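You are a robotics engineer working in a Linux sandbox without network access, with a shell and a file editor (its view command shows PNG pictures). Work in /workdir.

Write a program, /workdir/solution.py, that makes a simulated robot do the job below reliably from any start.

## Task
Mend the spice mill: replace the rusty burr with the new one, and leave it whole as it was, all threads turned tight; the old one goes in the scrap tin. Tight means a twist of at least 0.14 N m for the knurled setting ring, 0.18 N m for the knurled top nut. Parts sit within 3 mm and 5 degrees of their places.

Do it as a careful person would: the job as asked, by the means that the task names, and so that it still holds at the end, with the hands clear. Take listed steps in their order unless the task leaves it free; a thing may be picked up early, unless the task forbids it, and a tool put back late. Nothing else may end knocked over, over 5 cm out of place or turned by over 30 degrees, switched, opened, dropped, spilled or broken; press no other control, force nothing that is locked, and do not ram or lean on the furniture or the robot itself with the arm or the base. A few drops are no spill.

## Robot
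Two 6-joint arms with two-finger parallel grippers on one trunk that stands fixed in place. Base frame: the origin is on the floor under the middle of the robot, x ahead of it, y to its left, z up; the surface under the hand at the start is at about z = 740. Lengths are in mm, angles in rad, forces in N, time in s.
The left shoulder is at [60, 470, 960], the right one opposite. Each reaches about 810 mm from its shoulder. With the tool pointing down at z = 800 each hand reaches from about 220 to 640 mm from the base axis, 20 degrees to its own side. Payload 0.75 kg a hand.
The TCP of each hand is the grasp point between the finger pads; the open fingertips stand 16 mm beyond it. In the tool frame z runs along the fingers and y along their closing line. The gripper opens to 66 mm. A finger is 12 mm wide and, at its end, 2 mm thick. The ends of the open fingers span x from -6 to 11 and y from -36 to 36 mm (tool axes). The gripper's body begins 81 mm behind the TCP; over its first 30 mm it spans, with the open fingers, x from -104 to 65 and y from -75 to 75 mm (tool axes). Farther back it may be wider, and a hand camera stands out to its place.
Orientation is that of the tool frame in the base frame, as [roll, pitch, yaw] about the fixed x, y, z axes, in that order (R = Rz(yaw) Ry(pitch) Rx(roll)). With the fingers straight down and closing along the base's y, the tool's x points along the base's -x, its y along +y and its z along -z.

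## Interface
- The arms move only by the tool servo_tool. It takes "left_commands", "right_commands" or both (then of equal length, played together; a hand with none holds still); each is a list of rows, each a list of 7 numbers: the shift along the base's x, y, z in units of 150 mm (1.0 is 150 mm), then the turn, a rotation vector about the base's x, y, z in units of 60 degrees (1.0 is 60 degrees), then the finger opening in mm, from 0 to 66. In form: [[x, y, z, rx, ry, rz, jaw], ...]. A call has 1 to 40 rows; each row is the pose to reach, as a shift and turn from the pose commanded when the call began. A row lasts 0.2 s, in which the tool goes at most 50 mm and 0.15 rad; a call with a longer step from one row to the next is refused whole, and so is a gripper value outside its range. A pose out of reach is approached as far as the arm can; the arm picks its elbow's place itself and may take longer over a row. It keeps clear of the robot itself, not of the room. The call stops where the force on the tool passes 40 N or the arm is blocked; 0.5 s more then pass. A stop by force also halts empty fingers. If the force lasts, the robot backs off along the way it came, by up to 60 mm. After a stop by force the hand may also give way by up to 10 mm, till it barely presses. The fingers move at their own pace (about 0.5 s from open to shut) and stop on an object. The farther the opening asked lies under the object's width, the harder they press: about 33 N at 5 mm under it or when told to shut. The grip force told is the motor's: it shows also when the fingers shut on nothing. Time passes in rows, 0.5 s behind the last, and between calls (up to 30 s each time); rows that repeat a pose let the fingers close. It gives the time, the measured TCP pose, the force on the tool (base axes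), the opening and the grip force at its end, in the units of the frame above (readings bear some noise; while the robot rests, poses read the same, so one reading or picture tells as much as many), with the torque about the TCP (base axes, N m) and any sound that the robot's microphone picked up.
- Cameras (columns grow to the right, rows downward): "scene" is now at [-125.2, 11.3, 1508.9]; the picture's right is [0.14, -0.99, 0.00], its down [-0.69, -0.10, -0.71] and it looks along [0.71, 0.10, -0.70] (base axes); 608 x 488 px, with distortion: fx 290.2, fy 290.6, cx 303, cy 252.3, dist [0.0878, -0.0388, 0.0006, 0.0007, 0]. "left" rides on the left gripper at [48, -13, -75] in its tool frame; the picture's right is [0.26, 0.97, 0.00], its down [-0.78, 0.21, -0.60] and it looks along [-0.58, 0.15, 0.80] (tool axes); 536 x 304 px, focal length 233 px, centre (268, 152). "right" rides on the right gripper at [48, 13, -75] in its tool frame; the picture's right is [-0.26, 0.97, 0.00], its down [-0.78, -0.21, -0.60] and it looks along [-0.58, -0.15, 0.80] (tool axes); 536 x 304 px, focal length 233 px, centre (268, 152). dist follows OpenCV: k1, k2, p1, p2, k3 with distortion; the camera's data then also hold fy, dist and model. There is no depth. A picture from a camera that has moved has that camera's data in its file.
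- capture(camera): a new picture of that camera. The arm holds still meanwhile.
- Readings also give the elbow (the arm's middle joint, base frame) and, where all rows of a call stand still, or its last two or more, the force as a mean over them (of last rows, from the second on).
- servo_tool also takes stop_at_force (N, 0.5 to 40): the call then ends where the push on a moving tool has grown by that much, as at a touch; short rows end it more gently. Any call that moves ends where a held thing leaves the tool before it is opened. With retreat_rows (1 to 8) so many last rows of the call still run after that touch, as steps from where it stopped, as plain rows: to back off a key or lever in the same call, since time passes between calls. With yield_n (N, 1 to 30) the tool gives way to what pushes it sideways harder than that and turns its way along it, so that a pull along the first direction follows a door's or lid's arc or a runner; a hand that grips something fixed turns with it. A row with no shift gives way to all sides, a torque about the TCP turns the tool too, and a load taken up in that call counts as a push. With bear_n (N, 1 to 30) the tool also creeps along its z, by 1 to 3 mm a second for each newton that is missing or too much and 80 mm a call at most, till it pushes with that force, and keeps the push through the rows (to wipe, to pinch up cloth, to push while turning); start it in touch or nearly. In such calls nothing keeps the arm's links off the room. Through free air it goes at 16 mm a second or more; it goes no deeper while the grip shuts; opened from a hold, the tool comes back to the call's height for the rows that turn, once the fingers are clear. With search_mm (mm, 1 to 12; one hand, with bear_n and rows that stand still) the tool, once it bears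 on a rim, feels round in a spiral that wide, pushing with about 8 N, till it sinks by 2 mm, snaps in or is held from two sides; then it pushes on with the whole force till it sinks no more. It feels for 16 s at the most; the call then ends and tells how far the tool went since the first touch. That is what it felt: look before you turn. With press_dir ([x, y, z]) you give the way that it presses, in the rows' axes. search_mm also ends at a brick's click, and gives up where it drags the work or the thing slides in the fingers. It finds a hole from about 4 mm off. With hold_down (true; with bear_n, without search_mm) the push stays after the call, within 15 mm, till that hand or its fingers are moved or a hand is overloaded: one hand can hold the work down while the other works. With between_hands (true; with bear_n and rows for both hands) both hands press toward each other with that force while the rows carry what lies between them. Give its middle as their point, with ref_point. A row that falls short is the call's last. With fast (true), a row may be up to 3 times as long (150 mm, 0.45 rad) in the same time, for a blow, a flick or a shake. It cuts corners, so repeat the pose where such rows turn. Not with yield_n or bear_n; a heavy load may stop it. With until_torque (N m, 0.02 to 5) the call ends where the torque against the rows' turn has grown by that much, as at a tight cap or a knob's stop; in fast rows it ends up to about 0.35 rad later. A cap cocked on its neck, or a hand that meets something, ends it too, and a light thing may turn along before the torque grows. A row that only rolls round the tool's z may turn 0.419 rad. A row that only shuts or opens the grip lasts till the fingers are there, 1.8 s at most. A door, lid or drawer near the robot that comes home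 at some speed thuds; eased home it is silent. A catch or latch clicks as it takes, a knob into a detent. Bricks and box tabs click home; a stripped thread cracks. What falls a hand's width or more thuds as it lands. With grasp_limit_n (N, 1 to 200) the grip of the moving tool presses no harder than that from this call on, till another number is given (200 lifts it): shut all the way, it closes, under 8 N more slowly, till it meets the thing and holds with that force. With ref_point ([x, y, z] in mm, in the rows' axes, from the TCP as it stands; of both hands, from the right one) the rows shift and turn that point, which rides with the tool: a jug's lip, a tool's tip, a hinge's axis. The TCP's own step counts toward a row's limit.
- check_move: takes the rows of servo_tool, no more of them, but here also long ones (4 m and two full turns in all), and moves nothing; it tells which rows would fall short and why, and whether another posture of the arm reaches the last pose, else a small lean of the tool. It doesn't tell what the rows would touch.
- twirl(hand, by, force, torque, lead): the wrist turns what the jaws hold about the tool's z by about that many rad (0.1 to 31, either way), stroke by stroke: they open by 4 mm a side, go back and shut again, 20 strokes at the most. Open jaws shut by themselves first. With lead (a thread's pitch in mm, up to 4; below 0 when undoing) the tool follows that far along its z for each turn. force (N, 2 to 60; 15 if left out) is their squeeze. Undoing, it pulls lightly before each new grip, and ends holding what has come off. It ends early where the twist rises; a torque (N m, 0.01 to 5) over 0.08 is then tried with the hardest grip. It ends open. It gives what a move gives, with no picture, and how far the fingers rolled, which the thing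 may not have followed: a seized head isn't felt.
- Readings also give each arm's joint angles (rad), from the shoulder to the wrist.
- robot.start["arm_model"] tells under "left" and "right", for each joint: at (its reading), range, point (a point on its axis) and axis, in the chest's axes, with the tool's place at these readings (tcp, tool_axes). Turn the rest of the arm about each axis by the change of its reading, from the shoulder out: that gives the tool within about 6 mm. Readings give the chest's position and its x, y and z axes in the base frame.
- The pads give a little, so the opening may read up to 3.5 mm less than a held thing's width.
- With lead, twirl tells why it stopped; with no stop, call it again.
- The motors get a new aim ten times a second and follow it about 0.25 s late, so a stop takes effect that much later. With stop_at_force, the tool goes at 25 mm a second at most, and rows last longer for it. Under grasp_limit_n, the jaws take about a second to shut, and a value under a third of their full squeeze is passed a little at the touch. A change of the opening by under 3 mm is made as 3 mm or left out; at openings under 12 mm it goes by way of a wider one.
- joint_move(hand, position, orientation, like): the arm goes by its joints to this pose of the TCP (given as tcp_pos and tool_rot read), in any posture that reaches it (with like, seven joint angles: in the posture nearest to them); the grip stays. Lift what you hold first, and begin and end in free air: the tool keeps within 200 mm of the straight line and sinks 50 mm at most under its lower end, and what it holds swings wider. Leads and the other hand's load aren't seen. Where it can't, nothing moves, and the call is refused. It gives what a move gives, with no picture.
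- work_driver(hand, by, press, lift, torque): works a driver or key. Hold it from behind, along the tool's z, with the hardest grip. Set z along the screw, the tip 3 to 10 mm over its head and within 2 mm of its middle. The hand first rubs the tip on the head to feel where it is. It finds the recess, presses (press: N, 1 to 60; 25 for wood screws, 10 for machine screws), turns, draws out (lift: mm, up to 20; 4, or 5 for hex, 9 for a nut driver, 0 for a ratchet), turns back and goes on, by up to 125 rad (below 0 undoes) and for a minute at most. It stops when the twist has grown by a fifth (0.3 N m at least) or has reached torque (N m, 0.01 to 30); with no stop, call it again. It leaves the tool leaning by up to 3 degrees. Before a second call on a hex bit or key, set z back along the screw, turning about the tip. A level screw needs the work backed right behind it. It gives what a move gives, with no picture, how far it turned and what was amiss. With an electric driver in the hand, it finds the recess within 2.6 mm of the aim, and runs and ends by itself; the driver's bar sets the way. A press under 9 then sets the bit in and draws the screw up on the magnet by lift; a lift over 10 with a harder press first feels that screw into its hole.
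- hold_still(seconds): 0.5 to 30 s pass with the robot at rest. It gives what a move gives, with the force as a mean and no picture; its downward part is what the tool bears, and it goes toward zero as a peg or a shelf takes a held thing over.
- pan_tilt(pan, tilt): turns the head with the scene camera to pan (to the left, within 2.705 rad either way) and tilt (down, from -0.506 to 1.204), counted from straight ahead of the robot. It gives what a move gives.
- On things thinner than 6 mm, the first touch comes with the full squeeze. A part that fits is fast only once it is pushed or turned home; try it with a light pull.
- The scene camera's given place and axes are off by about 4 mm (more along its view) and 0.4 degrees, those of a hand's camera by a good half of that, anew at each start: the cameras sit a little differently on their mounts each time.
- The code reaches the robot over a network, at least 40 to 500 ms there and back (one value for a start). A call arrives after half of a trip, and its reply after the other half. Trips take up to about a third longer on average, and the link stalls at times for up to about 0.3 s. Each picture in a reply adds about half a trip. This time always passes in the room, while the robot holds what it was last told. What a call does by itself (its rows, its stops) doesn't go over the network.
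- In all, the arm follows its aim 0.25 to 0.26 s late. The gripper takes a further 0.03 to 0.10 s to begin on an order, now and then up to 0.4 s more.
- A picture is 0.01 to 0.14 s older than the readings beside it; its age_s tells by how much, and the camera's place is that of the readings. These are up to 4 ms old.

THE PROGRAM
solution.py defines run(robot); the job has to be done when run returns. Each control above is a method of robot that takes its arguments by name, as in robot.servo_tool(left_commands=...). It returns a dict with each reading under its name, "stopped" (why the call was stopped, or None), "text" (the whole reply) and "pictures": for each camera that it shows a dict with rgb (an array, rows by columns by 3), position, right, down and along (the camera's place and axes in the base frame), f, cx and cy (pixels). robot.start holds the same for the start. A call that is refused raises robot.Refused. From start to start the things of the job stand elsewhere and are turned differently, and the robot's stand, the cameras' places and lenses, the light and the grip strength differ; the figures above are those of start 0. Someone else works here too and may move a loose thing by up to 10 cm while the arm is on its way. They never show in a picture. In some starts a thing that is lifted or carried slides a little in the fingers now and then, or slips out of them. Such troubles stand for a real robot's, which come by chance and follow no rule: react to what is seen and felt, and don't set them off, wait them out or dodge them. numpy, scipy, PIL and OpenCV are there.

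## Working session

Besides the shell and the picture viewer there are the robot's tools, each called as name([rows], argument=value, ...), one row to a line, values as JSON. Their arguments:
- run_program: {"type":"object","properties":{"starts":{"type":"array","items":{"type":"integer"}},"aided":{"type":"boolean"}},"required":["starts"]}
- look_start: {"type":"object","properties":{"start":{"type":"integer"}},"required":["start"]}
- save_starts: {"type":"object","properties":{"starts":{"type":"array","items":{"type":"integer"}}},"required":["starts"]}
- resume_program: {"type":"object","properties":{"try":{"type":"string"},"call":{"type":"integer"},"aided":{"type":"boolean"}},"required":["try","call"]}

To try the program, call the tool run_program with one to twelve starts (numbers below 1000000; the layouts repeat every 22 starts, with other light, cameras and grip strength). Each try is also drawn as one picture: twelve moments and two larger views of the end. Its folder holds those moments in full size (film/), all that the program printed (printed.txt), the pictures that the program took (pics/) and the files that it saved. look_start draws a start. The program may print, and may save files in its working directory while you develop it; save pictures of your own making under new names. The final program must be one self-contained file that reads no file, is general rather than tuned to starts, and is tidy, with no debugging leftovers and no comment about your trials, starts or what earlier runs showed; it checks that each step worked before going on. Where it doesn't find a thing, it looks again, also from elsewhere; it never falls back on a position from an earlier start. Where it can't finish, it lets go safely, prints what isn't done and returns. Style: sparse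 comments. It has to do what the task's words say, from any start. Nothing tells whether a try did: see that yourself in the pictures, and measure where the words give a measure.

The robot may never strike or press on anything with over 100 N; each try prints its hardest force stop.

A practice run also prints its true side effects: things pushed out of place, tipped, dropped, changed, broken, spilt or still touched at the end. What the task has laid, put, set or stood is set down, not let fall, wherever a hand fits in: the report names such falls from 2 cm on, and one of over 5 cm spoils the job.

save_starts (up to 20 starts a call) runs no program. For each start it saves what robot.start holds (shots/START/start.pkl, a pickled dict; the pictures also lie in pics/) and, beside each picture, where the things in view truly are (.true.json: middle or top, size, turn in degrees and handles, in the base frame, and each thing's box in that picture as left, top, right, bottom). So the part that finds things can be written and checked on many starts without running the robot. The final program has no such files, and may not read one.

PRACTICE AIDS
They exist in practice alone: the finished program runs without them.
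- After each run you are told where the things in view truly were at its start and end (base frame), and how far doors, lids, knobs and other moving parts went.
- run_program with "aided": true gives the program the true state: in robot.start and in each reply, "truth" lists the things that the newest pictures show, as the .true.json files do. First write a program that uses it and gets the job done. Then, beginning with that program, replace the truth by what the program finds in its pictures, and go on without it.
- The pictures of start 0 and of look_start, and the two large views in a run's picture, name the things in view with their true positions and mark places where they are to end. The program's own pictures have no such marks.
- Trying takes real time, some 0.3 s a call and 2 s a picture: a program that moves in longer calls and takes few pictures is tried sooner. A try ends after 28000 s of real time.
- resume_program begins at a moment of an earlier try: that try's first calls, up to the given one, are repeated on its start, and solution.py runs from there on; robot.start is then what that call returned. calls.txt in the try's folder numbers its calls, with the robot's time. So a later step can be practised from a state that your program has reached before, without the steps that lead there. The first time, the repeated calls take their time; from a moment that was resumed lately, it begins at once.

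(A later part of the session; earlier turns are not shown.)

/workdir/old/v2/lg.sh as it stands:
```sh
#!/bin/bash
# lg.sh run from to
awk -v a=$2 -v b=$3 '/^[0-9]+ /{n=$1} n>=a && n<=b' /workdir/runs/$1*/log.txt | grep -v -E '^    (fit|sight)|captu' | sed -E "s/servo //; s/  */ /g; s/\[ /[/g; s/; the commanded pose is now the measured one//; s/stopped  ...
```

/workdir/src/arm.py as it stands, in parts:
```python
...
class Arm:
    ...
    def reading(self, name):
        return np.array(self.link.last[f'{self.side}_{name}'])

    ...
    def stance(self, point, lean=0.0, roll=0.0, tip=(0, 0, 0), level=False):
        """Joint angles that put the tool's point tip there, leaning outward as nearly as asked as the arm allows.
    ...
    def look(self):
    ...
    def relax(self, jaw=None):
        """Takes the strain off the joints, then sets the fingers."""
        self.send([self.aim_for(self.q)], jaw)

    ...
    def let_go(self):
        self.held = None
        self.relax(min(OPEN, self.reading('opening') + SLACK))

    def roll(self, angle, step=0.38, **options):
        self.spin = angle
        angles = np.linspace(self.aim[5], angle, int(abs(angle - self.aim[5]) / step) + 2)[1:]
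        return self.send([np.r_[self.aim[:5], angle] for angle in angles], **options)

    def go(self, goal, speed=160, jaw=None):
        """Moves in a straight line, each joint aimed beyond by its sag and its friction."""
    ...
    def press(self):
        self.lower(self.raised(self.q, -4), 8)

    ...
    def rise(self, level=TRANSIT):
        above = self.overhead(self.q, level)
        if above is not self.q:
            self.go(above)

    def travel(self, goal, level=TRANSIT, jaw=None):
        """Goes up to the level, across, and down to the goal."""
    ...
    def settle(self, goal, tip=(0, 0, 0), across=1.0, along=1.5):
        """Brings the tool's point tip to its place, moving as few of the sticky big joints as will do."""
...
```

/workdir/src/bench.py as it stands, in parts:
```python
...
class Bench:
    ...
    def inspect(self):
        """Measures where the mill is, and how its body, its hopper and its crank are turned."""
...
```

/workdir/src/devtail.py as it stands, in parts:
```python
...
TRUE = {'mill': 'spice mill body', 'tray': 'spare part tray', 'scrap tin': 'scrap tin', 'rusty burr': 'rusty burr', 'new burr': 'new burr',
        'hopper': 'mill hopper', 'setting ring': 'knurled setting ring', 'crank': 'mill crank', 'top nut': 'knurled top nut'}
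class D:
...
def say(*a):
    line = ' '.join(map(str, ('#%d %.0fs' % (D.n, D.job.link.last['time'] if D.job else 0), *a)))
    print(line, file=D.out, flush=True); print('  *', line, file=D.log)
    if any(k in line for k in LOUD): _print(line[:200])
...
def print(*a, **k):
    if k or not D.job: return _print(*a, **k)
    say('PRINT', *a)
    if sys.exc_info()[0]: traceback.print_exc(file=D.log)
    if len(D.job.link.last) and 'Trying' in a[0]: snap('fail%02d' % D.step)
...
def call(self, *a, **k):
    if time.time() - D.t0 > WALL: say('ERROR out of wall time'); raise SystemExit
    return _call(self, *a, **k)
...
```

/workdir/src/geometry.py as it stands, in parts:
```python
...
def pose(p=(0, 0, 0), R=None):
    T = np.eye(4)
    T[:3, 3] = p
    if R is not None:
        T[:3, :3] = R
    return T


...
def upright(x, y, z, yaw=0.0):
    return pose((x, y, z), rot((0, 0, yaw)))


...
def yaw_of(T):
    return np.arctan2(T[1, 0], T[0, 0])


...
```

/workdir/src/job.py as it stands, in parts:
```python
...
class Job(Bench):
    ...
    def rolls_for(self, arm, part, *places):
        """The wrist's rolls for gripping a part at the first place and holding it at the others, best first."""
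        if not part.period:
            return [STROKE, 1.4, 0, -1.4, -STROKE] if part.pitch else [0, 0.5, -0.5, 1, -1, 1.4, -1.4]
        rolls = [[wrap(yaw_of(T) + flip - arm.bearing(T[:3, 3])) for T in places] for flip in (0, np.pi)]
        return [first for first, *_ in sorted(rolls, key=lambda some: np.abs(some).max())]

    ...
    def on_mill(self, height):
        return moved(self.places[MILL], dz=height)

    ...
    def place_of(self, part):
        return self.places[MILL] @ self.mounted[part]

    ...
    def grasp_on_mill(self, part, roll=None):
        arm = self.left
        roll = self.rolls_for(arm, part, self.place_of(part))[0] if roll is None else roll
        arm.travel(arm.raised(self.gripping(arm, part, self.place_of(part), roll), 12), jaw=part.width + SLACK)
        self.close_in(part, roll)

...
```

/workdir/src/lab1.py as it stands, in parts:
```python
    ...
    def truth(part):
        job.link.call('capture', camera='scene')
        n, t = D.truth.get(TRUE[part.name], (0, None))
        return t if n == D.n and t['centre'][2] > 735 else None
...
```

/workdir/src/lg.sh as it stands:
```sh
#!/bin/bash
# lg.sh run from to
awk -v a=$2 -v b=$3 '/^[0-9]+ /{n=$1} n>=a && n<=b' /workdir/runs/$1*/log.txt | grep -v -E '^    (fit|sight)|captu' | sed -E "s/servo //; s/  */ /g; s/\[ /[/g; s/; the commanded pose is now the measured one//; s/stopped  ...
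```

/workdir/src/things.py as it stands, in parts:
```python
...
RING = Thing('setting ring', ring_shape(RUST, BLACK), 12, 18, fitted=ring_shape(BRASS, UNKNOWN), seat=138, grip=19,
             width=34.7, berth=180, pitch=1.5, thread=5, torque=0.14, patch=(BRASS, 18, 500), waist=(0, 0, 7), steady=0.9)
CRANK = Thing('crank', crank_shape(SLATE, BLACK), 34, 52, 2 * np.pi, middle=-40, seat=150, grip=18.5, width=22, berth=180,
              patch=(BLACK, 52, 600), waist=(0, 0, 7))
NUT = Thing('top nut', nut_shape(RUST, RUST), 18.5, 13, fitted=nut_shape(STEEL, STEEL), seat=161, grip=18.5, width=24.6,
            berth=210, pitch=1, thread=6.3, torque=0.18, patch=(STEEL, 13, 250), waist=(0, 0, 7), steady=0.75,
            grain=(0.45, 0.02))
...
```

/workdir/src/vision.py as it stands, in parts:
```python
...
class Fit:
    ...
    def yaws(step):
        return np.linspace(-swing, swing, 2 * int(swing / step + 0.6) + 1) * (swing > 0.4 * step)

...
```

```bash
cd /workdir/src && ./lg.sh 051_start75 484 510 130 | grep -v -E "grip|located"; ./lg.sh 051_start75 615 720 130 | grep -v -E "grip|located" | cut -c1-120 | tail -75
```

```text
485 771.4 l 4 p [471.8 125.4 904.4] j6 2.70 F [1.7 -0.6 0.7] Tz -0.03 o 54.2
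486 772.6 l 3 p [471.9 123.9 902.8] j6 2.70 F [-0.3 0. 0.5] Tz -0.01 o 54.2
487 773.8 l 3 p [471. 126.2 900.7] j6 2.70 F [-2.5 1.5 -0.6] Tz 0.0 o 54.2
488 775.0 l 2 p [471.2 127. 900.6] j6 2.70 F [-1.1 2.3 0. ] Tz 0.04 o 35.0
 shut miss [-0.15 -1.89 0.16]
489 781.4 l 19 UT p [469.6 124.9 900.1] j6 -2.69 F [1.3 -1.2 2.5] Tz 0.04 o 35.0
490 782.5 l 2 p [468.3 124.7 899.8] j6 -2.69 F [-1.1 0.4 -0.1] Tz 0.03 o 53.9
491 783.7 l 3 p [468.1 124.9 913. ] j6 -2.69 F [0.7 0.3 -1.2] Tz -0.03 o 53.9
492 787.3 l 15 p [469.6 122.9 917.6] j6 2.68 F [4. -3.6 0.2] Tz 0.0 o 53.9
494 789.8 l 5 p [469.9 124.7 901.2] j6 2.70 F [-0.4 -0.5 0.4] Tz -0.04 o 53.9
495 791.0 l 3 p [470.4 125.6 899.8] j6 2.70 F [-0.7 1.4 -0.3] Tz -0.01 o 53.9
496 792.6 l 2 p [470.9 126.9 900. ] j6 2.70 F [1.9 -0.6 0.4] Tz 0.06 o 34.3
 shut miss [-0.16 -1.86 -0.59]
497 797.8 l 19 UT p [469.2 124.8 899.6] j6 -2.69 F [0.4 -0.3 -0.2] Tz 0.05 o 34.3
498 799.0 l 2 p [468.2 124.9 899.8] j6 -2.69 F [-0.8 -0.2 -0.7] Tz 0.03 o 53.2
499 800.2 l 3 p [467.6 125.6 912.5] j6 -2.69 F [-0.7 -0.8 -1.3] Tz 0.02 o 53.2
500 803.8 l 15 p [468.6 124.2 917.3] j6 2.69 F [1.4 -1.4 -0.5] Tz -0.01 o 53.2
502 806.5 l 5 p [470.1 124.8 899. ] j6 2.70 F [0.9 -0.6 1.3] Tz -0.03 o 53.2
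503 808.2 l 2 p [471.1 125.8 898.5] j6 2.70 F [0.7 -1.1 -0.4] Tz 0.02 o 35.0
 shut miss [-0.49 -0.75 -0.4 ]
504 811.8 l 19 UT p [471.4 124.2 898.6] j6 0.06 F [-1.5 0.3 0.4] Tz -0.23 o 34.3 STOP11: the torque grew by the amount asked
505 812.5 anchor p [471.4 124.2 898.6] j6 0.06 F [0.9 -1.4 0.1] Tz -0.07 o 33.9
506 813.5 l 2 p [471.6 124.2 898.5] j6 0.06 F [-0.2 -0.5 9.5] Tz -0.03 o 33.9
507 814.3 l 1 p [471.6 124.3 898.6] j6 -0.04 F [-0.1 -0.1 7.9] Tz 0.28 o 33.9
508 815.1 l 1 p [471.6 124.3 898.5] j6 -0.14 F [-0.5 -0.9 7.3] Tz 0.27 o 33.9
509 815.9 l 1 p [471.1 124.8 898.4] j6 -0.24 F [-1.4 -0.4 5.7] Tz 0.61 o 34.3
 * #509 816s tighten setting ring True (np.float64(0.045),) 0.400
 * #509 816s screwed setting ring left 0.0
510 817.0 l 2 p [469.2 125.1 898.4] j6 -0.25 F [-1.4 1.7 -1.9] Tz 0.0 o 53.2
647 1058.0 l 3 p [468. 123.8 919.3] j6 2.69 F [0.1 -0.7 0. ] Tz 0.03 o 43.8
648 1059.2 l 3 p [467.9 123.9 920.2] j6 2.69 F [-1.6 0.7 -0.8] Tz 0.0 o 43.8
649 1060.4 l 2 p [468.7 124.2 920.2] j6 2.70 F [3.4 -2.1 -0.5] Tz 0.01 o 24.5
 shut miss [0.49 -0.63 -0.42]
650 1061.7 l 18 UT p [470. 124.3 920.4] j6 2.25 F [-0.4 0.1 0.1] Tz -0.2 o 24.5 STOP3: the torque grew by the amount ask
651 1062.5 anchor p [469.9 124.3 920.4] j6 2.25 F [-0.3 0.5 -0.3] Tz -0.02 o 24.5
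652 1063.4 l 2 p [470.1 124.3 920.3] j6 2.25 F [1.5 -0.8 9.8] Tz 0.05 o 24.5
653 1064.2 l 1 p [470.4 124.3 920.2] j6 2.16 F [1.3 -0.1 10.5] Tz 0.24 o 24.5
654 1065.2 l 1 p [470.8 124.7 920.1] j6 2.05 F [0.6 -0.3 5.5] Tz 0.29 o 24.5
655 1066.0 l 1 p [471. 124.7 920.1] j6 1.94 F [1.8 -2. 3.4] Tz 0.3 o 24.5
656 1066.8 l 1 p [471.4 124.4 919.9] j6 1.83 F [2.1 -0.8 3.7] Tz 0.34 o 24.5
657 1067.7 l 1 p [471.7 124.4 919.9] j6 1.72 F [2.8 -2.6 3.6] Tz 0.44 o 24.5
 * #657 1068s tighten top nut True (np.float64(0.07666666666666667),) 0.313
 * #657 1068s screwed top nut left 0.0
658 1068.9 l 2 p [472.2 124.1 921.6] j6 1.71 F [2.6 -2.8 0.2] Tz -0.03 o 43.4
659 1070.1 l 3 p [470.4 123.6 961.1] j6 1.72 F [0.8 1.5 -0.8] Tz 0.02 o 43.4
660 1072.3 l 8 p [471.4 122.9 963.4] j6 -1.12 F [1.9 -2.1 -0.7] Tz 0.02 o 43.4
661 1073.9 l 4 p [467.3 139.8 974.8] j6 -1.13 F [2.7 -2.6 -0.2] Tz 0.05 o 66.1
663 1076.8 l 6 p [466.1 141.3 975.6] j6 1.11 F [1.7 -0.6 -0.3] Tz -0.09 o 66.1
664 1077.7 l 2 p [449.8 118.6 973.2] j6 1.12 F [-2.4 2.7 -1.4] Tz -0.06 o 66.1
666 1086.0 l 6 p [363.1 145.8 959.5] j6 0.61 F [2.8 -2.4 0.1] Tz -0.01 o 66.1
667 1087.7 l 5 p [363.2 146.1 882. ] j6 0.61 F [0.8 -1.3 1.1] Tz -0.01 o 66.1
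 * #668 1088s inspected [469.6 122.8 740.0] yaw -94.1 hopper -0.9 crank -7.7 match 0.84 TRUE#668 [467.0, 117.0] foot 740
 * #668 1088s measure top nut like 0.64 height 161.9 TRUE#668 [468.0, 117.0] foot 901.0 yaw 166.0 tilt 0
 * #668 1088s == step 16 set the crank straight wall 1663
669 1089.3 l 4 p [361.7 146. 959.9] j6 0.60 F [-1. -0.6 -1.9] Tz 0.02 o 66.1
670 1091.2 l 5 p [362.2 145.3 961.3] j6 -1.13 F [-1. -1.4 -0.9] Tz 0.01 o 66.1
671 1092.6 l 4 p [468.2 140.6 973.4] j6 -1.14 F [-2.8 2.4 -0.6] Tz -0.02 o 66.1
673 1095.5 l 6 p [469.1 140.2 975. ] j6 1.11 F [-1.8 0.5 -0.7] Tz -0.02 o 66.1
674 1096.5 l 2 p [449.9 119.7 974.3] j6 1.12 F [4. -3.2 0.6] Tz -0.01 o 66.1
676 1104.6 l 5 p [360.1 131.2 959.4] j6 0.77 F [2.1 -3.1 0.4] Tz 0.03 o 66.1
677 1106.2 l 5 p [360.6 131.4 881. ] j6 0.77 F [0.1 0.3 1.2] Tz -0.03 o 66.1
 * #678 1106s inspected [469.5 122.9 740.0] yaw -95.4 hopper -0.9 crank -6.6 match 0.84 TRUE#678 [467.0, 117.0] foot 740
679 1107.9 l 4 p [360.1 131. 959.6] j6 0.77 F [-0.5 -0.4 -1.5] Tz 0.0 o 66.1
680 1110.5 l 10 p [360.2 129.7 963.1] j6 -2.69 F [1.6 -1.4 -0.6] Tz 0.02 o 66.1
681 1113.0 l 7 p [467.8 122.3 958.4] j6 -2.71 F [-3.2 2.4 -0.8] Tz -0.04 o 44.1
682 1114.2 l 3 p [468.6 121.9 932.3] j6 -2.71 F [0.6 -0.3 0.7] Tz 0.02 o 44.1
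684 1116.8 l 4 p [469.1 124.2 919.8] j6 -2.70 F [0.6 0.3 0.5] Tz -0.04 o 44.1
685 1118.1 l 2 p [469.2 124.3 919.6] j6 -2.70 F [1.9 -0.1 0.3] Tz -0.02 o 24.8
 shut miss [-0.28 -0.98 -0.13]
686 1119.5 l 4 p [469.8 122.1 920.1] j6 -1.32 F [3.8 -3.6 -0.4] Tz -0.05 o 24.8
687 1120.7 l 2 p [469.4 121.8 920.3] j6 -1.31 F [1.9 -1.8 0.7] Tz 0.02 o 44.1
688 1121.9 l 3 p [468.8 122. 956.8] j6 -1.31 F [0.3 0.1 -0.5] Tz -0.01 o 44.1
689 1123.7 l 5 p [474.5 201.4 959.1] j6 -1.07 F [1. -0.1 0.2] Tz -0.04 o 56.0
690 1124.9 l 3 p [476. 200.3 924.9] j6 -1.06 F [0.1 -0.4 1. ] Tz -0.05 o 56.0
691 1126.1 l 2 p [474.8 200.9 924.9] j6 -1.06 F [-1.6 1. -1. ] Tz -0.06 o 21.0
692 1127.3 l 2 p [474.6 201.2 925. ] j6 -1.07 F [0. -0.4 -0.2] Tz -0.05 o 56.0
693 1128.5 l 3 p [473.9 201.6 959.9] j6 -1.07 F [-0.3 -0.3 -1.1] Tz 0.0 o 56.0
694 1131.1 l 10 p [475.8 199.9 963.9] j6 2.68 F [2. -1.7 0. ] Tz 0.0 o 56.0
695 1133.0 l 4 p [466.7 122.3 957.9] j6 2.70 F [-1. 1.6 -0.4] Tz -0.02 o 44.1
696 1134.2 l 3 p [468. 122.4 932.2] j6 2.70 F [0.7 -0.3 0.9] Tz 0.03 o 44.1
698 1136.8 l 4 p [468.8 123. 920.1] j6 2.70 F [0.2 -0.6 1.2] Tz 0.03 o 44.1
699 1138.0 l 3 p [468.7 124.2 920. ] j6 2.70 F [-1.6 0.7 -0.5] Tz 0.01 o 44.1
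700 1139.2 l 3 p [468.9 125.3 920.4] j6 2.70 F [1.2 0. -0.9] Tz 0.02 o 44.1
701 1140.4 l 2 p [469.3 125.7 920.5] j6 2.70 F [-0.5 1.7 0.5] Tz 0.0 o 24.5
 shut miss [0.74 -1.25 -0.8 ]
702 1142.0 l 18 UT p [471.3 126.1 920.3] j6 1.94 F [0. -0.2 0.3] Tz -0.1 o 24.5 STOP4: the torque grew by the amount ask
703 1142.8 anchor p [471.3 126. 920.2] j6 1.94 F [-0.5 0.9 0.2] Tz -0.09 o 24.5
704 1143.8 l 2 p [471.5 126.1 920.1] j6 1.95 F [0.4 -0.2 9.6] Tz -0.06 o 24.5
705 1144.6 l 1 p [471.7 126. 920.1] j6 1.84 F [0.9 -0.1 5.8] Tz 0.2 o 24.5
706 1145.4 l 1 p [471.8 125.9 920.1] j6 1.74 F [0.2 0.2 5.1] Tz 0.22 o 24.5
707 1146.2 l 1 p [472. 125.9 920. ] j6 1.63 F [2.6 -0.7 2.8] Tz 0.24 o 24.5
708 1147.0 l 1 p [472.3 125.8 920.1] j6 1.52 F [1.8 -1.3 2. ] Tz 0.31 o 24.5
709 1147.7 l 1 p [472.8 125.7 920. ] j6 1.41 F [0.7 -1.2 3.5] Tz 0.34 o 24.5
 * #709 1148s tighten top nut True (np.float64(0.07),) 0.255
 * #709 1148s screwed top nut left 0.0
710 1148.7 l 2 p [470.8 125.7 919.7] j6 1.41 F [-1.9 0.3 0.1] Tz -0.01 o 43.4
711 1149.9 l 3 p [470.3 126.4 956.2] j6 1.41 F [0.2 -0.1 -2.5] Tz -0.01 o 43.4
712 1151.9 l 7 p [471. 124.3 961.3] j6 -1.12 F [2.2 -2.2 -0.3] Tz 0.04 o 43.4
713 1153.5 l 4 p [467.8 140.2 973.9] j6 -1.13 F [3.5 -4. 0.3] Tz 0.04 o 66.1
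715 1156.2 l 6 p [467.2 141.1 974.8] j6 1.11 F [2.8 -1.8 -0.8] Tz -0.04 o 66.1
716 1157.2 l 2 p [450.8 121.2 975.1] j6 1.12 F [1. -1.5 1.2] Tz -0.02 o 66.1
718 1165.2 l 4 p [359.6 122.5 959. ] j6 0.87 F [1.5 -3. -0.2] Tz 0.05 o 66.1
719 1166.8 l 5 p [360. 122.8 881.6] j6 0.87 F [0.9 -0.5 1.2] Tz -0.03 o 66.1
 * #720 1167s inspected [469.7 123.2 740.0] yaw -96.4 hopper 0.0 crank 1.1 match 0.84 TRUE#720 [467.0, 117.0] foot 740.0
```

```bash
cd /workdir/src && cat build.py; ls ../runs/051_start75/*step1*.pkl ../runs/049_start54/*step1[4-6].pkl; tail -c 400 lab2.py
```

```text
import re,sys
ORDER=['geometry','vision','things','arm','bench','job']
def source():
    out=[]
    for name in ORDER:
        t=open(f'/workdir/src/{name}.py').read()
        if name!='geometry':
            t=re.sub(r'^from \w+ import \*\n','',t,count=1)
        out.append(t.strip('\n'))
    text=out[0]
    for t in out[1:]: text+='\n\n\n'+t
    return text+'\n'
if __name__=='__main__':
    text=source()
    if len(sys.argv)>1:
        text+='\n\n'+open('/workdir/src/devtail.py').read()
        for a in sys.argv[2:]: text+='\n'+a+'\n'
    open('/workdir/solution.py','w').write(text)
    compile(text,'solution.py','exec'); print(len(text.split('\n')),'lines')
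../runs/049_start54/snap_0554_step14.pkl
../runs/049_start54/snap_0591_step15.pkl
../runs/049_start54/snap_0694_step16.pkl
../runs/051_start75/snap_0374_step10.pkl
../runs/051_start75/snap_0407_step11.pkl
../runs/051_start75/snap_0438_step12.pkl
../runs/051_start75/snap_0448_step13.pkl
../runs/051_start75/snap_0519_step14.pkl
../runs/051_start75/snap_0556_step15.pkl
../runs/051_start75/snap_0668_step16.pkl
int_exc(file=D.log)
                with suppress(Exception): job.recover()
_att = Job.attempt
def att(self, step, name, after_failure):
    i = list(self.steps()).index(step)
    if i == 8 and not after_failure: lab(self, [OLD_BURR], 1)
    if i == 10: lab(self, [NUT, CRANK, NEW_BURR], 2); lab(self, [HOPPER], 1); raise SystemExit
    return _att(self, step, name, after_failure)
Job.attempt = att
```

```bash
cd /workdir/src && cat > lab3.py <<'E'
def lab(job):
    arm = job.left
    def row(tag):
        job.link.call('hold_still', seconds=0.5)
        tz, fz = arm.reading('torque')[2], arm.reading('ft_force')[2]
        arm.look()
        y = lambda k: D.truth[TRUE[k]][1]
        say('LAB', tag, 'j6 %.3f aim %.3f Tz %.2f Fz %.0f' % (arm.q[5], arm.aim[5], tz, fz), 'mill', y('mill')['yaw'], yaws(), 'z', y('setting ring').get('foot_top_z'), y('setting ring')['centre'])
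    job.grasp_on_mill(RING, 0.0)
    arm.press(); row('gripped')
    print(D.truth[TRUE['setting ring']])
    for i in range(12):
        arm.roll(arm.aim[5] + 0.05); row('undo')
    for i in range(18):
        arm.roll(arm.aim[5] - 0.05); row('tighten')
        if arm.reading('torque')[2] > 0.5: break
    arm.let_go(); arm.rise()
def work(self):
    for k, v in dict(first=None, fallen=set(), lost=[], tried=[], doubts=Counter()).items(): self.__dict__.setdefault(k, v)
    lab(self)
Job.work = work
E
cd .. && python src/build.py dev "RESUME='/workdir/runs/051_start75/snap_0519_step14.pkl'" "LOUD=('PRINT','ERROR','LAB')" "$(cat src/lab3.py)"
```

```text
2054 lines
```

resume_program(try="051_start75", call=519, aided=true)

```text
start 75: the program ran to its end; ended at 905 s after 99 calls; force stops 0; side effects: none; picture: runs/057_start75/film.png
truly, at the start (base frame, mm): spice mill body middle [469.0, 118.0, 826.0], turned -95.0 degrees; new burr middle [454.0, -152.0, 761.0], turned -109.0 degrees; mill hopper middle [470.0, 118.0, 850.0], turned -95.0 degrees; mill crank middle [473.0, 158.0, 907.0], turned -95.0 degrees; knurled setting ring middle [470.0, 118.0, 884.0], turned -95.0 degrees; knurled top nut middle [470.0, 118.0, 910.0], turned -95.0 degrees; rusty burr middle [470.0, 118.0, 827.0], turned -95.0 degrees; scrap tin top [671.0, -146.0, 744.0], turned -92.0 degrees; spare part tray middle [454.0, -152.0, 746.0], turned -109.0 degrees
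truly, at the end (base frame, mm): spice mill body middle [468.0, 118.0, 826.0], turned -96.0 degrees; new burr middle [468.0, 118.0, 827.0], turned -153.0 degrees; mill hopper middle [468.0, 118.0, 850.0], turned -96.0 degrees; mill crank middle [402.0, 421.0, 756.0], turned -61.0 degrees; knurled setting ring middle [469.0, 117.0, 884.0], turned 55.0 degrees; knurled top nut middle [477.0, 327.0, 749.0], turned -128.0 degrees; rusty burr middle [674.0, -143.0, 761.0], turned -177.0 degrees; scrap tin top [671.0, -146.0, 744.0], turned -92.0 degrees; spare part tray middle [454.0, -152.0, 746.0], turned -109.0 degrees; spice mill leaflet middle [806.0, 148.0, 873.0], turned -90.0 degrees; scrap tin middle [671.0, -146.0, 755.0], turned -92.0 degrees; small yellow t-shirt middle [612.0, 491.0, 774.0], its own corners (two of the hem, then the upper outer ends) [[612.0, 422.0, 742.0], [612.0, 479.0, 741.0], [706.0, 520.0, 741.0], [530.0, 432.0, 745.0]], the middle of its top edge [617.0, 582.0, 741.0], 21% lying open
z 5 mill -95.0 rel opper -1  ring 178 z [878.0, 890.0] [469.0, 117.0, 884.0]
#562 867s LAB undo j6 0.544 aim 0.555 Tz -0.07 Fz 10 mill -95.0 rel opper -1  ring -179 z [878.0, 890.0] [469.0, 117.0, 884.0]
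#565 869s LAB undo j6 0.600 aim 0.605 Tz -0.07 Fz 10 mill -95.0 rel opper -1  ring -176 z [878.0, 890.0] [469.0, 117.0, 884.0]
#568 871s LAB tighten j6 0.557 aim 0.555 Tz 0.04 Fz 7 mill -95.0 rel opper -1  ring -178 z [878.0, 890.0] [469.0, 117.0, 884.0]
#571 873s LAB tighten j6 0.512 aim 0.505 Tz 0.05 Fz 8 mill -95.0 rel opper -1  ring -180 z [878.0, 890.0] [469.0, 117.0, 884.0]
#574 875s LAB tighten j6 0.460 aim 0.455 Tz 0.07 Fz 6 mill -95.0 rel opper -1  ring 177 z [878.0, 890.0] [469.0, 117.0, 884.0]
#577 877s LAB tighten j6 0.411 aim 0.405 Tz 0.09 Fz 7 mill -95.0 rel opper -1  ring 174 z [878.0, 890.0] [469.0, 117.0, 884.0]
#580 879s LAB tighten j6 0.365 aim 0.355 Tz 0.14 Fz 11 mill -95.0 rel opper -1  ring 172 z [878.0, 890.0] [469.0, 117.0, 884.0]
#583 881s LAB tighten j6 0.315 aim 0.305 Tz 0.11 Fz 8 mill -95.0 rel opper -1  ring 171 z [878.0, 890.0] [469.0, 117.0, 884.0]
#586 883s LAB tighten j6 0.267 aim 0.255 Tz 0.16 Fz 6 mill -95.0 rel opper -1  ring 168 z [878.0, 890.0] [469.0, 117.0, 884.0]
#589 885s LAB tighten j6 0.213 aim 0.205 Tz 0.14 Fz 9 mill -95.0 rel opper -1  ring 168 z [878.0, 890.0] [469.0, 117.0, 884.0]
#592 887s LAB tighten j6 0.169 aim 0.155 Tz 0.18 Fz 6 mill -95.0 rel opper -1  ring 166 z [878.0, 890.0] [469.0, 117.0, 884.0]
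#595 889s LAB tighten j6 0.114 aim 0.105 Tz 0.22 Fz 4 mill -95.0 rel opper -1  ring 163 z [878.0, 890.0] [469.0, 117.0, 884.0]
#598 891s LAB tighten j6 0.069 aim 0.055 Tz 0.23 Fz 9 mill -95.0 rel opper -1  ring 161 z [878.0, 890.0] [469.0, 117.0, 884.0]
#601 893s LAB tighten j6 0.022 aim 0.005 Tz 0.25 Fz 3 mill -95.0 rel opper -1  ring 159 z [878.0, 890.0] [469.0, 117.0, 884.0]
#604 895s LAB tighten j6 -0.023 aim -0.045 Tz 0.30 Fz 7 mill -96.0 rel opper 0  ring 157 z [878.0, 890.0] [469.0, 117.0, 884.0]
#607 897s LAB tighten j6 -0.081 aim -0.095 Tz 0.26 Fz 8 mill -96.0 rel opper 0  ring 155 z [878.0, 890.0] [469.0, 117.0, 884.0]
#610 899s LAB tighten j6 -0.129 aim -0.145 Tz 0.26 Fz 10 mill -96.0 rel opper 0  ring 152 z [878.0, 890.0] [469.0, 117.0, 884.0]
#613 901s LAB tighten j6 -0.172 aim -0.195 Tz 0.38 Fz 4 mill -96.0 rel opper 0  ring 151 z [878.0, 890.0] [469.0, 117.0, 884.0]
#616 903s LAB tighten j6 -0.222 aim -0.245 Tz 0.57 Fz 10 mill -96.0 rel opper 0  ring 151 z [878.0, 890.0] [469.0, 117.0, 884.0]
```

```bash
cd /workdir && grep LAB runs/057_start75/out.txt | cut -c1-100 | head -14; head -c 700 runs/057_start75/printed.txt
```

```text
#529 845s LAB gripped j6 0.005 aim 0.005 Tz -0.19 Fz 10 mill -96.0 rel opper 0  ring 151 z [878.0, 8
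#532 847s LAB undo j6 0.045 aim 0.055 Tz -0.25 Fz 8 mill -96.0 rel opper 0  ring 153 z [878.0, 890.0
#535 849s LAB undo j6 0.090 aim 0.105 Tz -0.31 Fz 5 mill -95.0 rel opper -1  ring 155 z [878.0, 890.
#538 851s LAB undo j6 0.139 aim 0.155 Tz -0.26 Fz 10 mill -95.0 rel opper -1  ring 158 z [878.0, 890
#541 853s LAB undo j6 0.195 aim 0.205 Tz -0.26 Fz 9 mill -95.0 rel opper -1  ring 161 z [878.0, 890.
#544 855s LAB undo j6 0.242 aim 0.255 Tz -0.21 Fz 8 mill -95.0 rel opper -1  ring 164 z [878.0, 890.
#547 857s LAB undo j6 0.292 aim 0.305 Tz -0.22 Fz 5 mill -95.0 rel opper -1  ring 167 z [878.0, 890.
#550 859s LAB undo j6 0.342 aim 0.355 Tz -0.14 Fz 9 mill -95.0 rel opper -1  ring 169 z [878.0, 890.
#553 861s LAB undo j6 0.394 aim 0.405 Tz -0.12 Fz 9 mill -95.0 rel opper -1  ring 172 z [878.0, 890.
#556 863s LAB undo j6 0.447 aim 0.455 Tz -0.09 Fz 10 mill -95.0 rel opper -1  ring 176 z [878.0, 890
#559 865s LAB undo j6 0.490 aim 0.505 Tz -0.07 Fz 5 mill -95.0 rel opper -1  ring 178 z [878.0, 890.
#562 867s LAB undo j6 0.544 aim 0.555 Tz -0.07 Fz 10 mill -95.0 rel opper -1  ring -179 z [878.0, 89
#565 869s LAB undo j6 0.600 aim 0.605 Tz -0.07 Fz 10 mill -95.0 rel opper -1  ring -176 z [878.0, 89
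#568 871s LAB tighten j6 0.557 aim 0.555 Tz 0.04 Fz 7 mill -95.0 rel opper -1  ring -178 z [878.0, 8
#529 845s LAB gripped j6 0.005 aim 0.005 Tz -0.19 Fz 10 mill -96.0 rel opper 0  ring 151 z [878.0, 890.0] [469.0, 117.0, 884.0]
#529 845s PRINT (529, {'name': 'knurled setting ring', 'centre': [469.0, 117.0, 884.0], 'size': [36.0, 36.0, 12.0], 'yaw': 55.0, 'tilt': 0, 'foot_top_z': [878.0, 890.0]})
#532 847s LAB undo j6 0.045 aim 0.055 Tz -0.25 Fz 8 mill -96.0 rel opper 0  ring 153 z [878.0, 890.0] [469.0, 117.0, 884.0]
#535 849s LAB undo j6 0.090 aim 0.105 Tz -0.31 Fz 5 mill -95.0 rel opper -1  ring 155 z [878.0, 890.0] [469.0, 117.0, 884.0]
#538 851s LAB undo j6 0.139 aim 0.155 Tz -0.26 Fz 10 mill -95.0 rel opper -1  ring 158 z [878.0, 890.0] [469.0, 117.0, 884.0]
#541 853s LAB undo j6 0.19
```

```bash
cd /workdir && ls runs/049_start54/pics | tail -4; cd src; ./lg.sh 049_start54 660 830 135 | grep -v -E "grip|located|^ shut" | awk '$0 !~ /o 66/' | cut -c1-135 | sed -n '1,100p'
```

```text
893_left.json
893_left.png
896_left.json
896_left.png
660 1172.0 l 2 p [444.4 128.4 935.6] j6 -2.70 F [0. 0.5 -1.3] Tz 0.0 o 43.4
661 1175.9 l 15 p [445.9 127.1 939. ] j6 2.69 F [2.6 -2.1 0.9] Tz -0.02 o 43.4
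663 1178.8 l 5 p [447. 131.3 920. ] j6 2.62 F [0.2 -0.7 0.2] Tz 0.03 o 43.4
664 1180.1 l 2 p [446.3 131.3 920. ] j6 2.62 F [0.4 -1.1 0.4] Tz -0.03 o 24.6
665 1186.3 l 18 UT p [445.2 129. 920. ] j6 -2.69 F [1. -0.8 1. ] Tz 0.08 o 24.3
666 1187.8 l 2 p [444.3 128.9 920. ] j6 -2.70 F [-1.2 0.7 -0.1] Tz 0.01 o 43.4
667 1188.9 l 2 p [443.5 129.5 932.4] j6 -2.69 F [-0.4 0.1 -1.5] Tz -0.02 o 43.4
668 1192.6 l 15 p [445. 127.8 938.9] j6 2.69 F [-0.1 -0.2 -0.4] Tz 0.02 o 43.4
670 1195.4 l 5 p [444.8 130.4 920.7] j6 2.63 F [-0.1 -1. 1.5] Tz 0.01 o 43.4
671 1196.7 l 3 p [446.6 131.6 920.4] j6 2.63 F [0.3 0.1 0.8] Tz -0.02 o 43.4
672 1198.0 l 2 p [446.2 131.3 920.4] j6 2.63 F [1.7 -1.8 0.1] Tz -0.03 o 24.6
673 1199.8 l 18 UT p [448.5 132.1 920.5] j6 1.81 F [1.2 -1.8 0.5] Tz -0.09 o 24.5 STOP4: the torque grew by the amount asked
674 1200.7 anchor p [448.5 132.1 920.5] j6 1.81 F [0.1 -0.7 0.1] Tz -0.05 o 24.5
675 1201.6 l 1 p [448.7 132. 920.6] j6 1.72 F [2.3 -2.3 0.6] Tz 0.15 o 24.5
676 1202.5 l 1 p [449. 131.8 920.7] j6 1.61 F [2.9 -2.7 0.2] Tz 0.19 o 24.5
677 1203.3 l 1 p [449.2 131.7 920.6] j6 1.49 F [3.8 -3.1 -0.3] Tz 0.2 o 24.5
678 1204.2 l 1 p [449.6 131.4 920.5] j6 1.39 F [5.1 -2.5 -0.2] Tz 0.22 o 24.5
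679 1205.3 l 1 p [450. 131. 920.7] j6 1.27 F [4.4 -2.9 0.7] Tz 0.21 o 24.5
680 1206.1 l 1 p [449.9 130.7 920.8] j6 1.17 F [4.6 -4.6 0.1] Tz 0.24 o 24.5
 * #680 1206s tighten top nut False (np.float64(0.06833333333333334),)
681 1208.5 l 13 UT p [443. 126.6 920.4] j6 -0.36 F [0. 1.6 3.2] Tz -0.44 o 24.5 STOP7: the torque grew by the amount asked
682 1209.4 anchor p [442.9 126.8 920.4] j6 -0.35 F [0.3 -0.5 0. ] Tz -0.07 o 24.3
683 1210.3 l 1 p [442.2 127.8 920.6] j6 -0.45 F [-0.2 1.3 -0.1] Tz 0.28 o 24.3
684 1211.4 l 1 p [442.4 128. 920.6] j6 -0.56 F [0.1 0.8 0.6] Tz 0.42 o 24.5
 * #684 1211s tighten top nut True (np.float64(0.06833333333333334),)
 * #684 1211s screwed top nut left 0.0
685 1212.6 l 2 p [441.7 127.6 920.6] j6 -0.57 F [1.2 -0.5 -0.4] Tz 0.02 o 43.5
686 1213.9 l 3 p [440.8 128.4 959.4] j6 -0.57 F [0.2 0.7 -0.9] Tz -0.02 o 43.5
687 1216.4 l 8 p [446.5 147.8 975.1] j6 -1.20 F [2.9 -1.7 0. ] Tz 0.03 o 65.9
689 1219.5 l 6 p [445.8 151.4 976.8] j6 1.03 F [1.5 -0.3 -0.4] Tz -0.06 o 65.9
690 1220.6 l 2 p [425.7 124.7 976.9] j6 1.05 F [-3.1 1.9 -0.6] Tz -0.02 o 65.9
692 1229.6 l 7 p [340.1 166.2 960.1] j6 0.40 F [2. -2.7 -0.5] Tz 0.0 o 65.9
693 1231.3 l 5 p [341.3 164.6 880. ] j6 0.39 F [0.6 0.5 0.4] Tz -0.01 o 65.9
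 * #694 1231s inspected [444.7 129.0 740.0] yaw -108.4 hopper -0.9 crank -4.3 match 0.84 TRUE#694 [444.0, 127.0] foot 740.0 yaw -110.0 
 * #694 1231s measure top nut like 0.53 height 161.4 TRUE#694 [445.0, 127.0] foot 901.0 yaw 162.0 tilt 0
 * #694 1231s == step 16 set the crank straight wall 1884
695 1233.2 l 4 p [341.3 163.6 957.6] j6 0.39 F [-0.9 -0.3 -1.4] Tz -0.06 o 65.9
696 1234.8 l 5 p [341.2 163.2 959.9] j6 -1.19 F [1.1 0.2 -1.1] Tz 0.02 o 65.9
697 1236.3 l 4 p [445.9 146.8 972.5] j6 -1.21 F [-2.1 2.1 0.2] Tz 0.02 o 65.9
699 1239.4 l 6 p [445.2 147.9 973. ] j6 1.04 F [-2.2 1.3 0. ] Tz -0.03 o 65.9
700 1240.5 l 2 p [422.6 126. 976.1] j6 1.05 F [2. -3.1 0.5] Tz -0.01 o 65.9
702 1249.7 l 7 p [338.4 163.5 961. ] j6 0.44 F [1.5 -2. 0.1] Tz 0.04 o 65.9
703 1251.4 l 5 p [339. 162. 881.8] j6 0.43 F [-0.3 -0.8 0.8] Tz 0.01 o 65.9
 * #704 1251s inspected [444.6 129.1 740.0] yaw -108.8 hopper -0.6 crank -4.0 match 0.93 TRUE#704 [444.0, 127.0] foot 740.0 yaw -110.0 
705 1253.2 l 4 p [338.7 162.8 959.2] j6 0.43 F [-0.9 0.2 -1.9] Tz -0.05 o 65.9
706 1255.7 l 9 p [339.2 161. 962.2] j6 -2.76 F [0.5 0.1 -0.3] Tz 0.02 o 65.9
707 1258.1 l 6 p [443.7 129.9 958.5] j6 -2.78 F [-2.6 2.8 -0.9] Tz -0.01 o 44.0
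708 1259.4 l 3 p [442.6 130.4 934.7] j6 -2.78 F [0.9 0.4 1.3] Tz 0.02 o 44.0
710 1262.5 l 4 p [442.3 130.7 921.5] j6 -2.78 F [0.1 -0.9 1.2] Tz 0.03 o 44.0
711 1263.8 l 3 p [442.7 129.6 920.2] j6 -2.78 F [-0.8 0.6 0.9] Tz 0.02 o 44.0
712 1265.1 l 2 p [442.4 129.1 920.4] j6 -2.78 F [1.1 -0.8 -1.1] Tz -0.05 o 25.0
713 1266.5 l 4 p [439.4 120.1 921.4] j6 -1.32 F [4.5 -7.1 0.3] Tz -0.22 o 23.4
714 1267.9 l 2 p [439.8 119.6 921.8] j6 -1.32 F [1.6 -1.5 0.5] Tz 0.01 o 42.1
715 1269.2 l 3 p [438.4 120.7 959.3] j6 -1.32 F [0.3 0.2 -2.1] Tz -0.04 o 42.1
716 1271.0 l 5 p [469.9 204.7 959.7] j6 -1.40 F [3.5 -2.4 0.9] Tz 0.06 o 56.2
717 1272.3 l 3 p [472.9 204.7 938.9] j6 -1.40 F [-0.6 2.3 17.7] Tz -0.11 o 56.5
718 1273.6 l 3 p [473. 204.6 938.6] j6 -1.40 F [-0.6 1.6 16.1] Tz -0.06 o 56.3
719 1274.8 l 3 p [472.6 204.8 939.8] j6 -1.39 F [1.1 1.9 15.4] Tz -0.1 o 56.3
720 1276.1 l 3 p [472.6 204.9 939.3] j6 -1.39 F [-1.7 4.8 18.2] Tz -0.12 o 56.2
721 1277.4 l 3 p [473. 205.2 938.8] j6 -1.39 F [-2.4 3.7 17.1] Tz -0.08 o 56.2
722 1278.7 l 3 p [473.6 204.7 938.6] j6 -1.39 F [-2.4 5.3 18.3] Tz -0.1 o 56.3
723 1280.0 l 3 p [474.3 204.4 939. ] j6 -1.40 F [-0.7 4.2 23.7] Tz -0.15 o 56.5
724 1281.4 l 2 p [473.5 205.6 939.9] j6 -1.40 F [1. -0.2 0.2] Tz -0.01 o 0.0
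725 1282.7 l 2 p [473.2 205.7 940.2] j6 -1.40 F [0. 0.1 0.4] Tz -0.01 o 55.7
726 1283.8 l 2 p [472.8 205.6 959.5] j6 -1.40 F [0. 0.2 -1.3] Tz 0.0 o 55.7
727 1286.7 l 11 p [473.1 204.9 964.6] j6 2.61 F [-0.3 -0.1 -1.1] Tz -0.05 o 55.7
728 1289.0 l 5 p [442.6 127.7 958.1] j6 2.63 F [-2.8 2.5 -0.7] Tz -0.01 o 43.5
729 1290.2 l 3 p [442.7 128.9 933.1] j6 2.63 F [0. -0.6 0.7] Tz 0.03 o 43.5
731 1293.1 l 4 p [444.7 131.1 919.6] j6 2.62 F [-0.2 0.1 0. ] Tz 0.01 o 43.5
732 1294.3 l 2 p [444.8 131.1 919.6] j6 2.62 F [1.5 -0.6 0.6] Tz -0.03 o 24.6
733 1295.4 l 18 UT p [445.1 131.3 919.4] j6 2.48 F [0.8 0.6 1.4] Tz -0.33 o 24.5 STOP3: the torque grew by the amount asked
734 1296.3 anchor p [445. 131.3 919.6] j6 2.48 F [0.5 0.1 -0.8] Tz 0.19 o 24.3
735 1297.2 l 1 p [445. 132.1 919.7] j6 2.39 F [0.9 0.9 -1.9] Tz 0.35 o 24.5
736 1298.0 l 1 p [445.3 132.3 919.7] j6 2.28 F [0. -1. 0.4] Tz 0.38 o 24.3
 * #736 1298s tighten top nut True (np.float64(0.07),)
 * #736 1298s screwed top nut left 0.0
737 1299.3 l 2 p [444.5 132.2 919.6] j6 2.27 F [-1.2 0.9 -0.8] Tz 0.01 o 43.4
738 1300.6 l 3 p [444.2 132.6 959.6] j6 2.27 F [-0.2 0.5 -1.6] Tz 0.0 o 43.4
739 1303.3 l 10 p [445.1 131.5 963.4] j6 -1.19 F [2.1 -2.1 -0.6] Tz 0.02 o 43.4
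740 1304.7 l 3 p [446.2 150.2 975.8] j6 -1.21 F [2.5 -3. 0.2] Tz 0.0 o 65.9
742 1307.9 l 6 p [444.9 151.1 976.5] j6 1.04 F [1. -0.7 0.2] Tz -0.03 o 65.9
743 1309.0 l 2 p [425.8 126.8 974.6] j6 1.06 F [-2.3 2.2 -1.3] Tz -0.03 o 65.9
745 1317.8 l 6 p [338.4 152.1 959.2] j6 0.55 F [2. -2.5 -0.1] Tz 0.03 o 65.9
746 1319.4 l 5 p [336.9 153.5 881. ] j6 0.56 F [0.8 -0.5 0.9] Tz -0.02 o 65.9
 * #747 1319s inspected [446.0 129.8 740.0] yaw -107.8 hopper -1.7 crank 2.9 match 0.88 TRUE#747 [446.0, 129.0] foot 740.0 yaw -108.0 t
748 1321.2 l 4 p [336.5 154.1 959.4] j6 0.56 F [-0.1 0.8 -1.6] Tz -0.02 o 65.9
749 1323.7 l 9 p [337.6 153. 963.6] j6 -2.76 F [-0.1 -0.7 -1.1] Tz 0.02 o 65.9
750 1326.2 l 6 p [443.3 132.6 958. ] j6 -2.77 F [-1.8 1.5 -1. ] Tz -0.01 o 44.0
751 1327.5 l 3 p [443.8 131.3 932.6] j6 -2.77 F [0.4 0.1 0.3] Tz -0.03 o 44.0
753 1330.1 l 4 p [444.5 131.3 920.5] j6 -2.77 F [0.8 -0.7 1.9] Tz 0.01 o 44.0
754 1331.4 l 3 p [444.3 130.6 920.1] j6 -2.77 F [1.3 -1.8 -0.1] Tz 0.0 o 44.0
755 1332.7 l 2 p [443.8 129.6 920.5] j6 -2.77 F [1.2 0.4 -0.4] Tz -0.06 o 24.8
756 1334.3 l 4 p [440.9 120.9 921. ] j6 -1.32 F [5.1 -8. -0.5] Tz -0.2 o 24.2
757 1335.5 l 2 p [440.1 121.2 921.3] j6 -1.31 F [0.8 -1.4 -0.2] Tz 0.03 o 42.9
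758 1336.8 l 3 p [439.7 120.9 959.3] j6 -1.31 F [0. -0.1 -1.5] Tz -0.01 o 42.9
759 1338.7 l 5 p [469.6 203.4 959.5] j6 -1.40 F [3.2 -2.2 0.6] Tz 0.01 o 55.8
760 1340.0 l 3 p [471.8 203.1 938.8] j6 -1.40 F [-0.1 3.2 17.6] Tz -0.15 o 56.3
761 1341.2 l 3 p [472.1 203.2 938.8] j6 -1.40 F [-3.8 4.1 15.3] Tz -0.14 o 56.2
762 1342.5 l 3 p [472.9 203.1 938.6] j6 -1.40 F [-3.8 4.5 17.9] Tz -0.13 o 56.3
763 1343.8 l 3 p [473.7 203.6 939.6] j6 -1.41 F [-1. 2.8 16.6] Tz -0.1 o 56.2
```

```bash
cd /workdir/src && cat > lab3.py <<'E'
def lab(job):
    arm = job.left
    def row(tag):
        job.link.call('hold_still', seconds=0.5)
        tz, f = arm.reading('torque')[2], arm.reading('ft_force')
        arm.look()
        y = lambda k: D.truth[TRUE[k]][1]
        say('LAB', tag, 'j6 %.2f Tz %.2f' % (arm.q[5], tz), f.round(), 'mill', y('mill')['yaw'], yaws().replace('opper', 'h').replace(' ring', 'r').replace('crank', 'c').replace('p nut', 'n'))
    def knob(aim):
        k = job.on_mill(CRANK.seat) @ upright(0, 0, 0, aim) @ pose((-80, 0, 24))
        return arm.stance(k[:3, 3], 0, job.rolls_for(arm, CRANK, k)[0], (2.5, 0, 10))
    job.inspect()
    t = yaw_of(job.mounted[CRANK])
    arm.travel(knob(t), jaw=56); arm.settle(knob(t), (0, 0, 10)); arm.relax(jaw=0); row('knob')
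    for a in (0.04, 0.08, 0.12, 0.16, 0.08, 0):
        arm.go(knob(t + a), 30); row('knob %.2f' % a)
    arm.relax(jaw=56); row('open'); job.inspect()
    job.grasp_on_mill(NUT, -1.0); arm.press(); row('nut')
    for i in range(12):
        arm.roll(arm.aim[5] + 0.11); row('undo')
    for i in range(18):
        arm.roll(arm.aim[5] - 0.11); row('tighten')
        if arm.reading('torque')[2] > 0.5: break
    for i in range(5):
        arm.roll(arm.aim[5] + 0.11); row('undo')
    for i in range(6):
        arm.roll(arm.aim[5] - 0.11); row('tighten')
        if arm.reading('torque')[2] > 0.45: break
    arm.let_go(); arm.rise(); job.inspect()
    job.grasp_on_mill(RING, job.rolls_for(arm, CRANK, job.place_of(CRANK))[0]); arm.press(); row('ring')
    for i in range(3):
        arm.roll(arm.aim[5] + 0.07); row('ring undo')
    for i in range(6):
        arm.roll(arm.aim[5] - 0.07); row('ring tighten')
        if arm.reading('torque')[2] > 0.5: break
    arm.let_go(); arm.rise()
def work(self):
    for k, v in dict(first=None, fallen=set(), lost=[], tried=[], doubts=Counter()).items(): self.__dict__.setdefault(k, v)
    lab(self)
Job.work = work
E
cd .. && python src/build.py dev "RESUME='/workdir/runs/051_start75/snap_0668_step16.pkl'" "LOUD=('PRINT','ERROR')" "$(cat src/lab3.py)"
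```

```text
2073 lines
```

resume_program(try="051_start75", call=668, aided=true)

```text
start 75: the program ran to its end; ended at 1233 s after 164 calls; force stops 0; side effects: none; picture: runs/058_start75/film.png
truly, at the start (base frame, mm): spice mill body middle [469.0, 118.0, 826.0], turned -95.0 degrees; new burr middle [454.0, -152.0, 761.0], turned -109.0 degrees; mill hopper middle [470.0, 118.0, 850.0], turned -95.0 degrees; mill crank middle [473.0, 158.0, 907.0], turned -95.0 degrees; knurled setting ring middle [470.0, 118.0, 884.0], turned -95.0 degrees; knurled top nut middle [470.0, 118.0, 910.0], turned -95.0 degrees; rusty burr middle [470.0, 118.0, 827.0], turned -95.0 degrees; scrap tin top [671.0, -146.0, 744.0], turned -92.0 degrees; spare part tray middle [454.0, -152.0, 746.0], turned -109.0 degrees
truly, at the end (base frame, mm): spice mill body middle [468.0, 118.0, 826.0], turned -97.0 degrees; new burr middle [469.0, 118.0, 827.0], turned -154.0 degrees; mill hopper middle [469.0, 117.0, 850.0], turned -97.0 degrees; mill crank middle [478.0, 157.0, 907.0], turned -103.0 degrees; knurled setting ring middle [469.0, 118.0, 884.0], turned 54.0 degrees; knurled top nut middle [469.0, 118.0, 910.0], turned 139.0 degrees; rusty burr middle [674.0, -143.0, 761.0], turned -177.0 degrees; scrap tin top [671.0, -146.0, 744.0], turned -92.0 degrees; spice mill leaflet middle [806.0, 148.0, 873.0], turned -90.0 degrees; spare part tray middle [454.0, -152.0, 746.0], turned -109.0 degrees; scrap tin middle [671.0, -146.0, 755.0], turned -92.0 degrees; small yellow t-shirt middle [612.0, 491.0, 774.0], its own corners (two of the hem, then the upper outer ends) [[612.0, 422.0, 742.0], [612.0, 479.0, 741.0], [706.0, 520.0, 741.0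], [530.0, 432.0, 745.0]], the middle of its top edge [617.0, 582.0, 741.0], 21% lying open
#832 1232s ERROR <run_path>.Trouble: the top nut left the fingers
```

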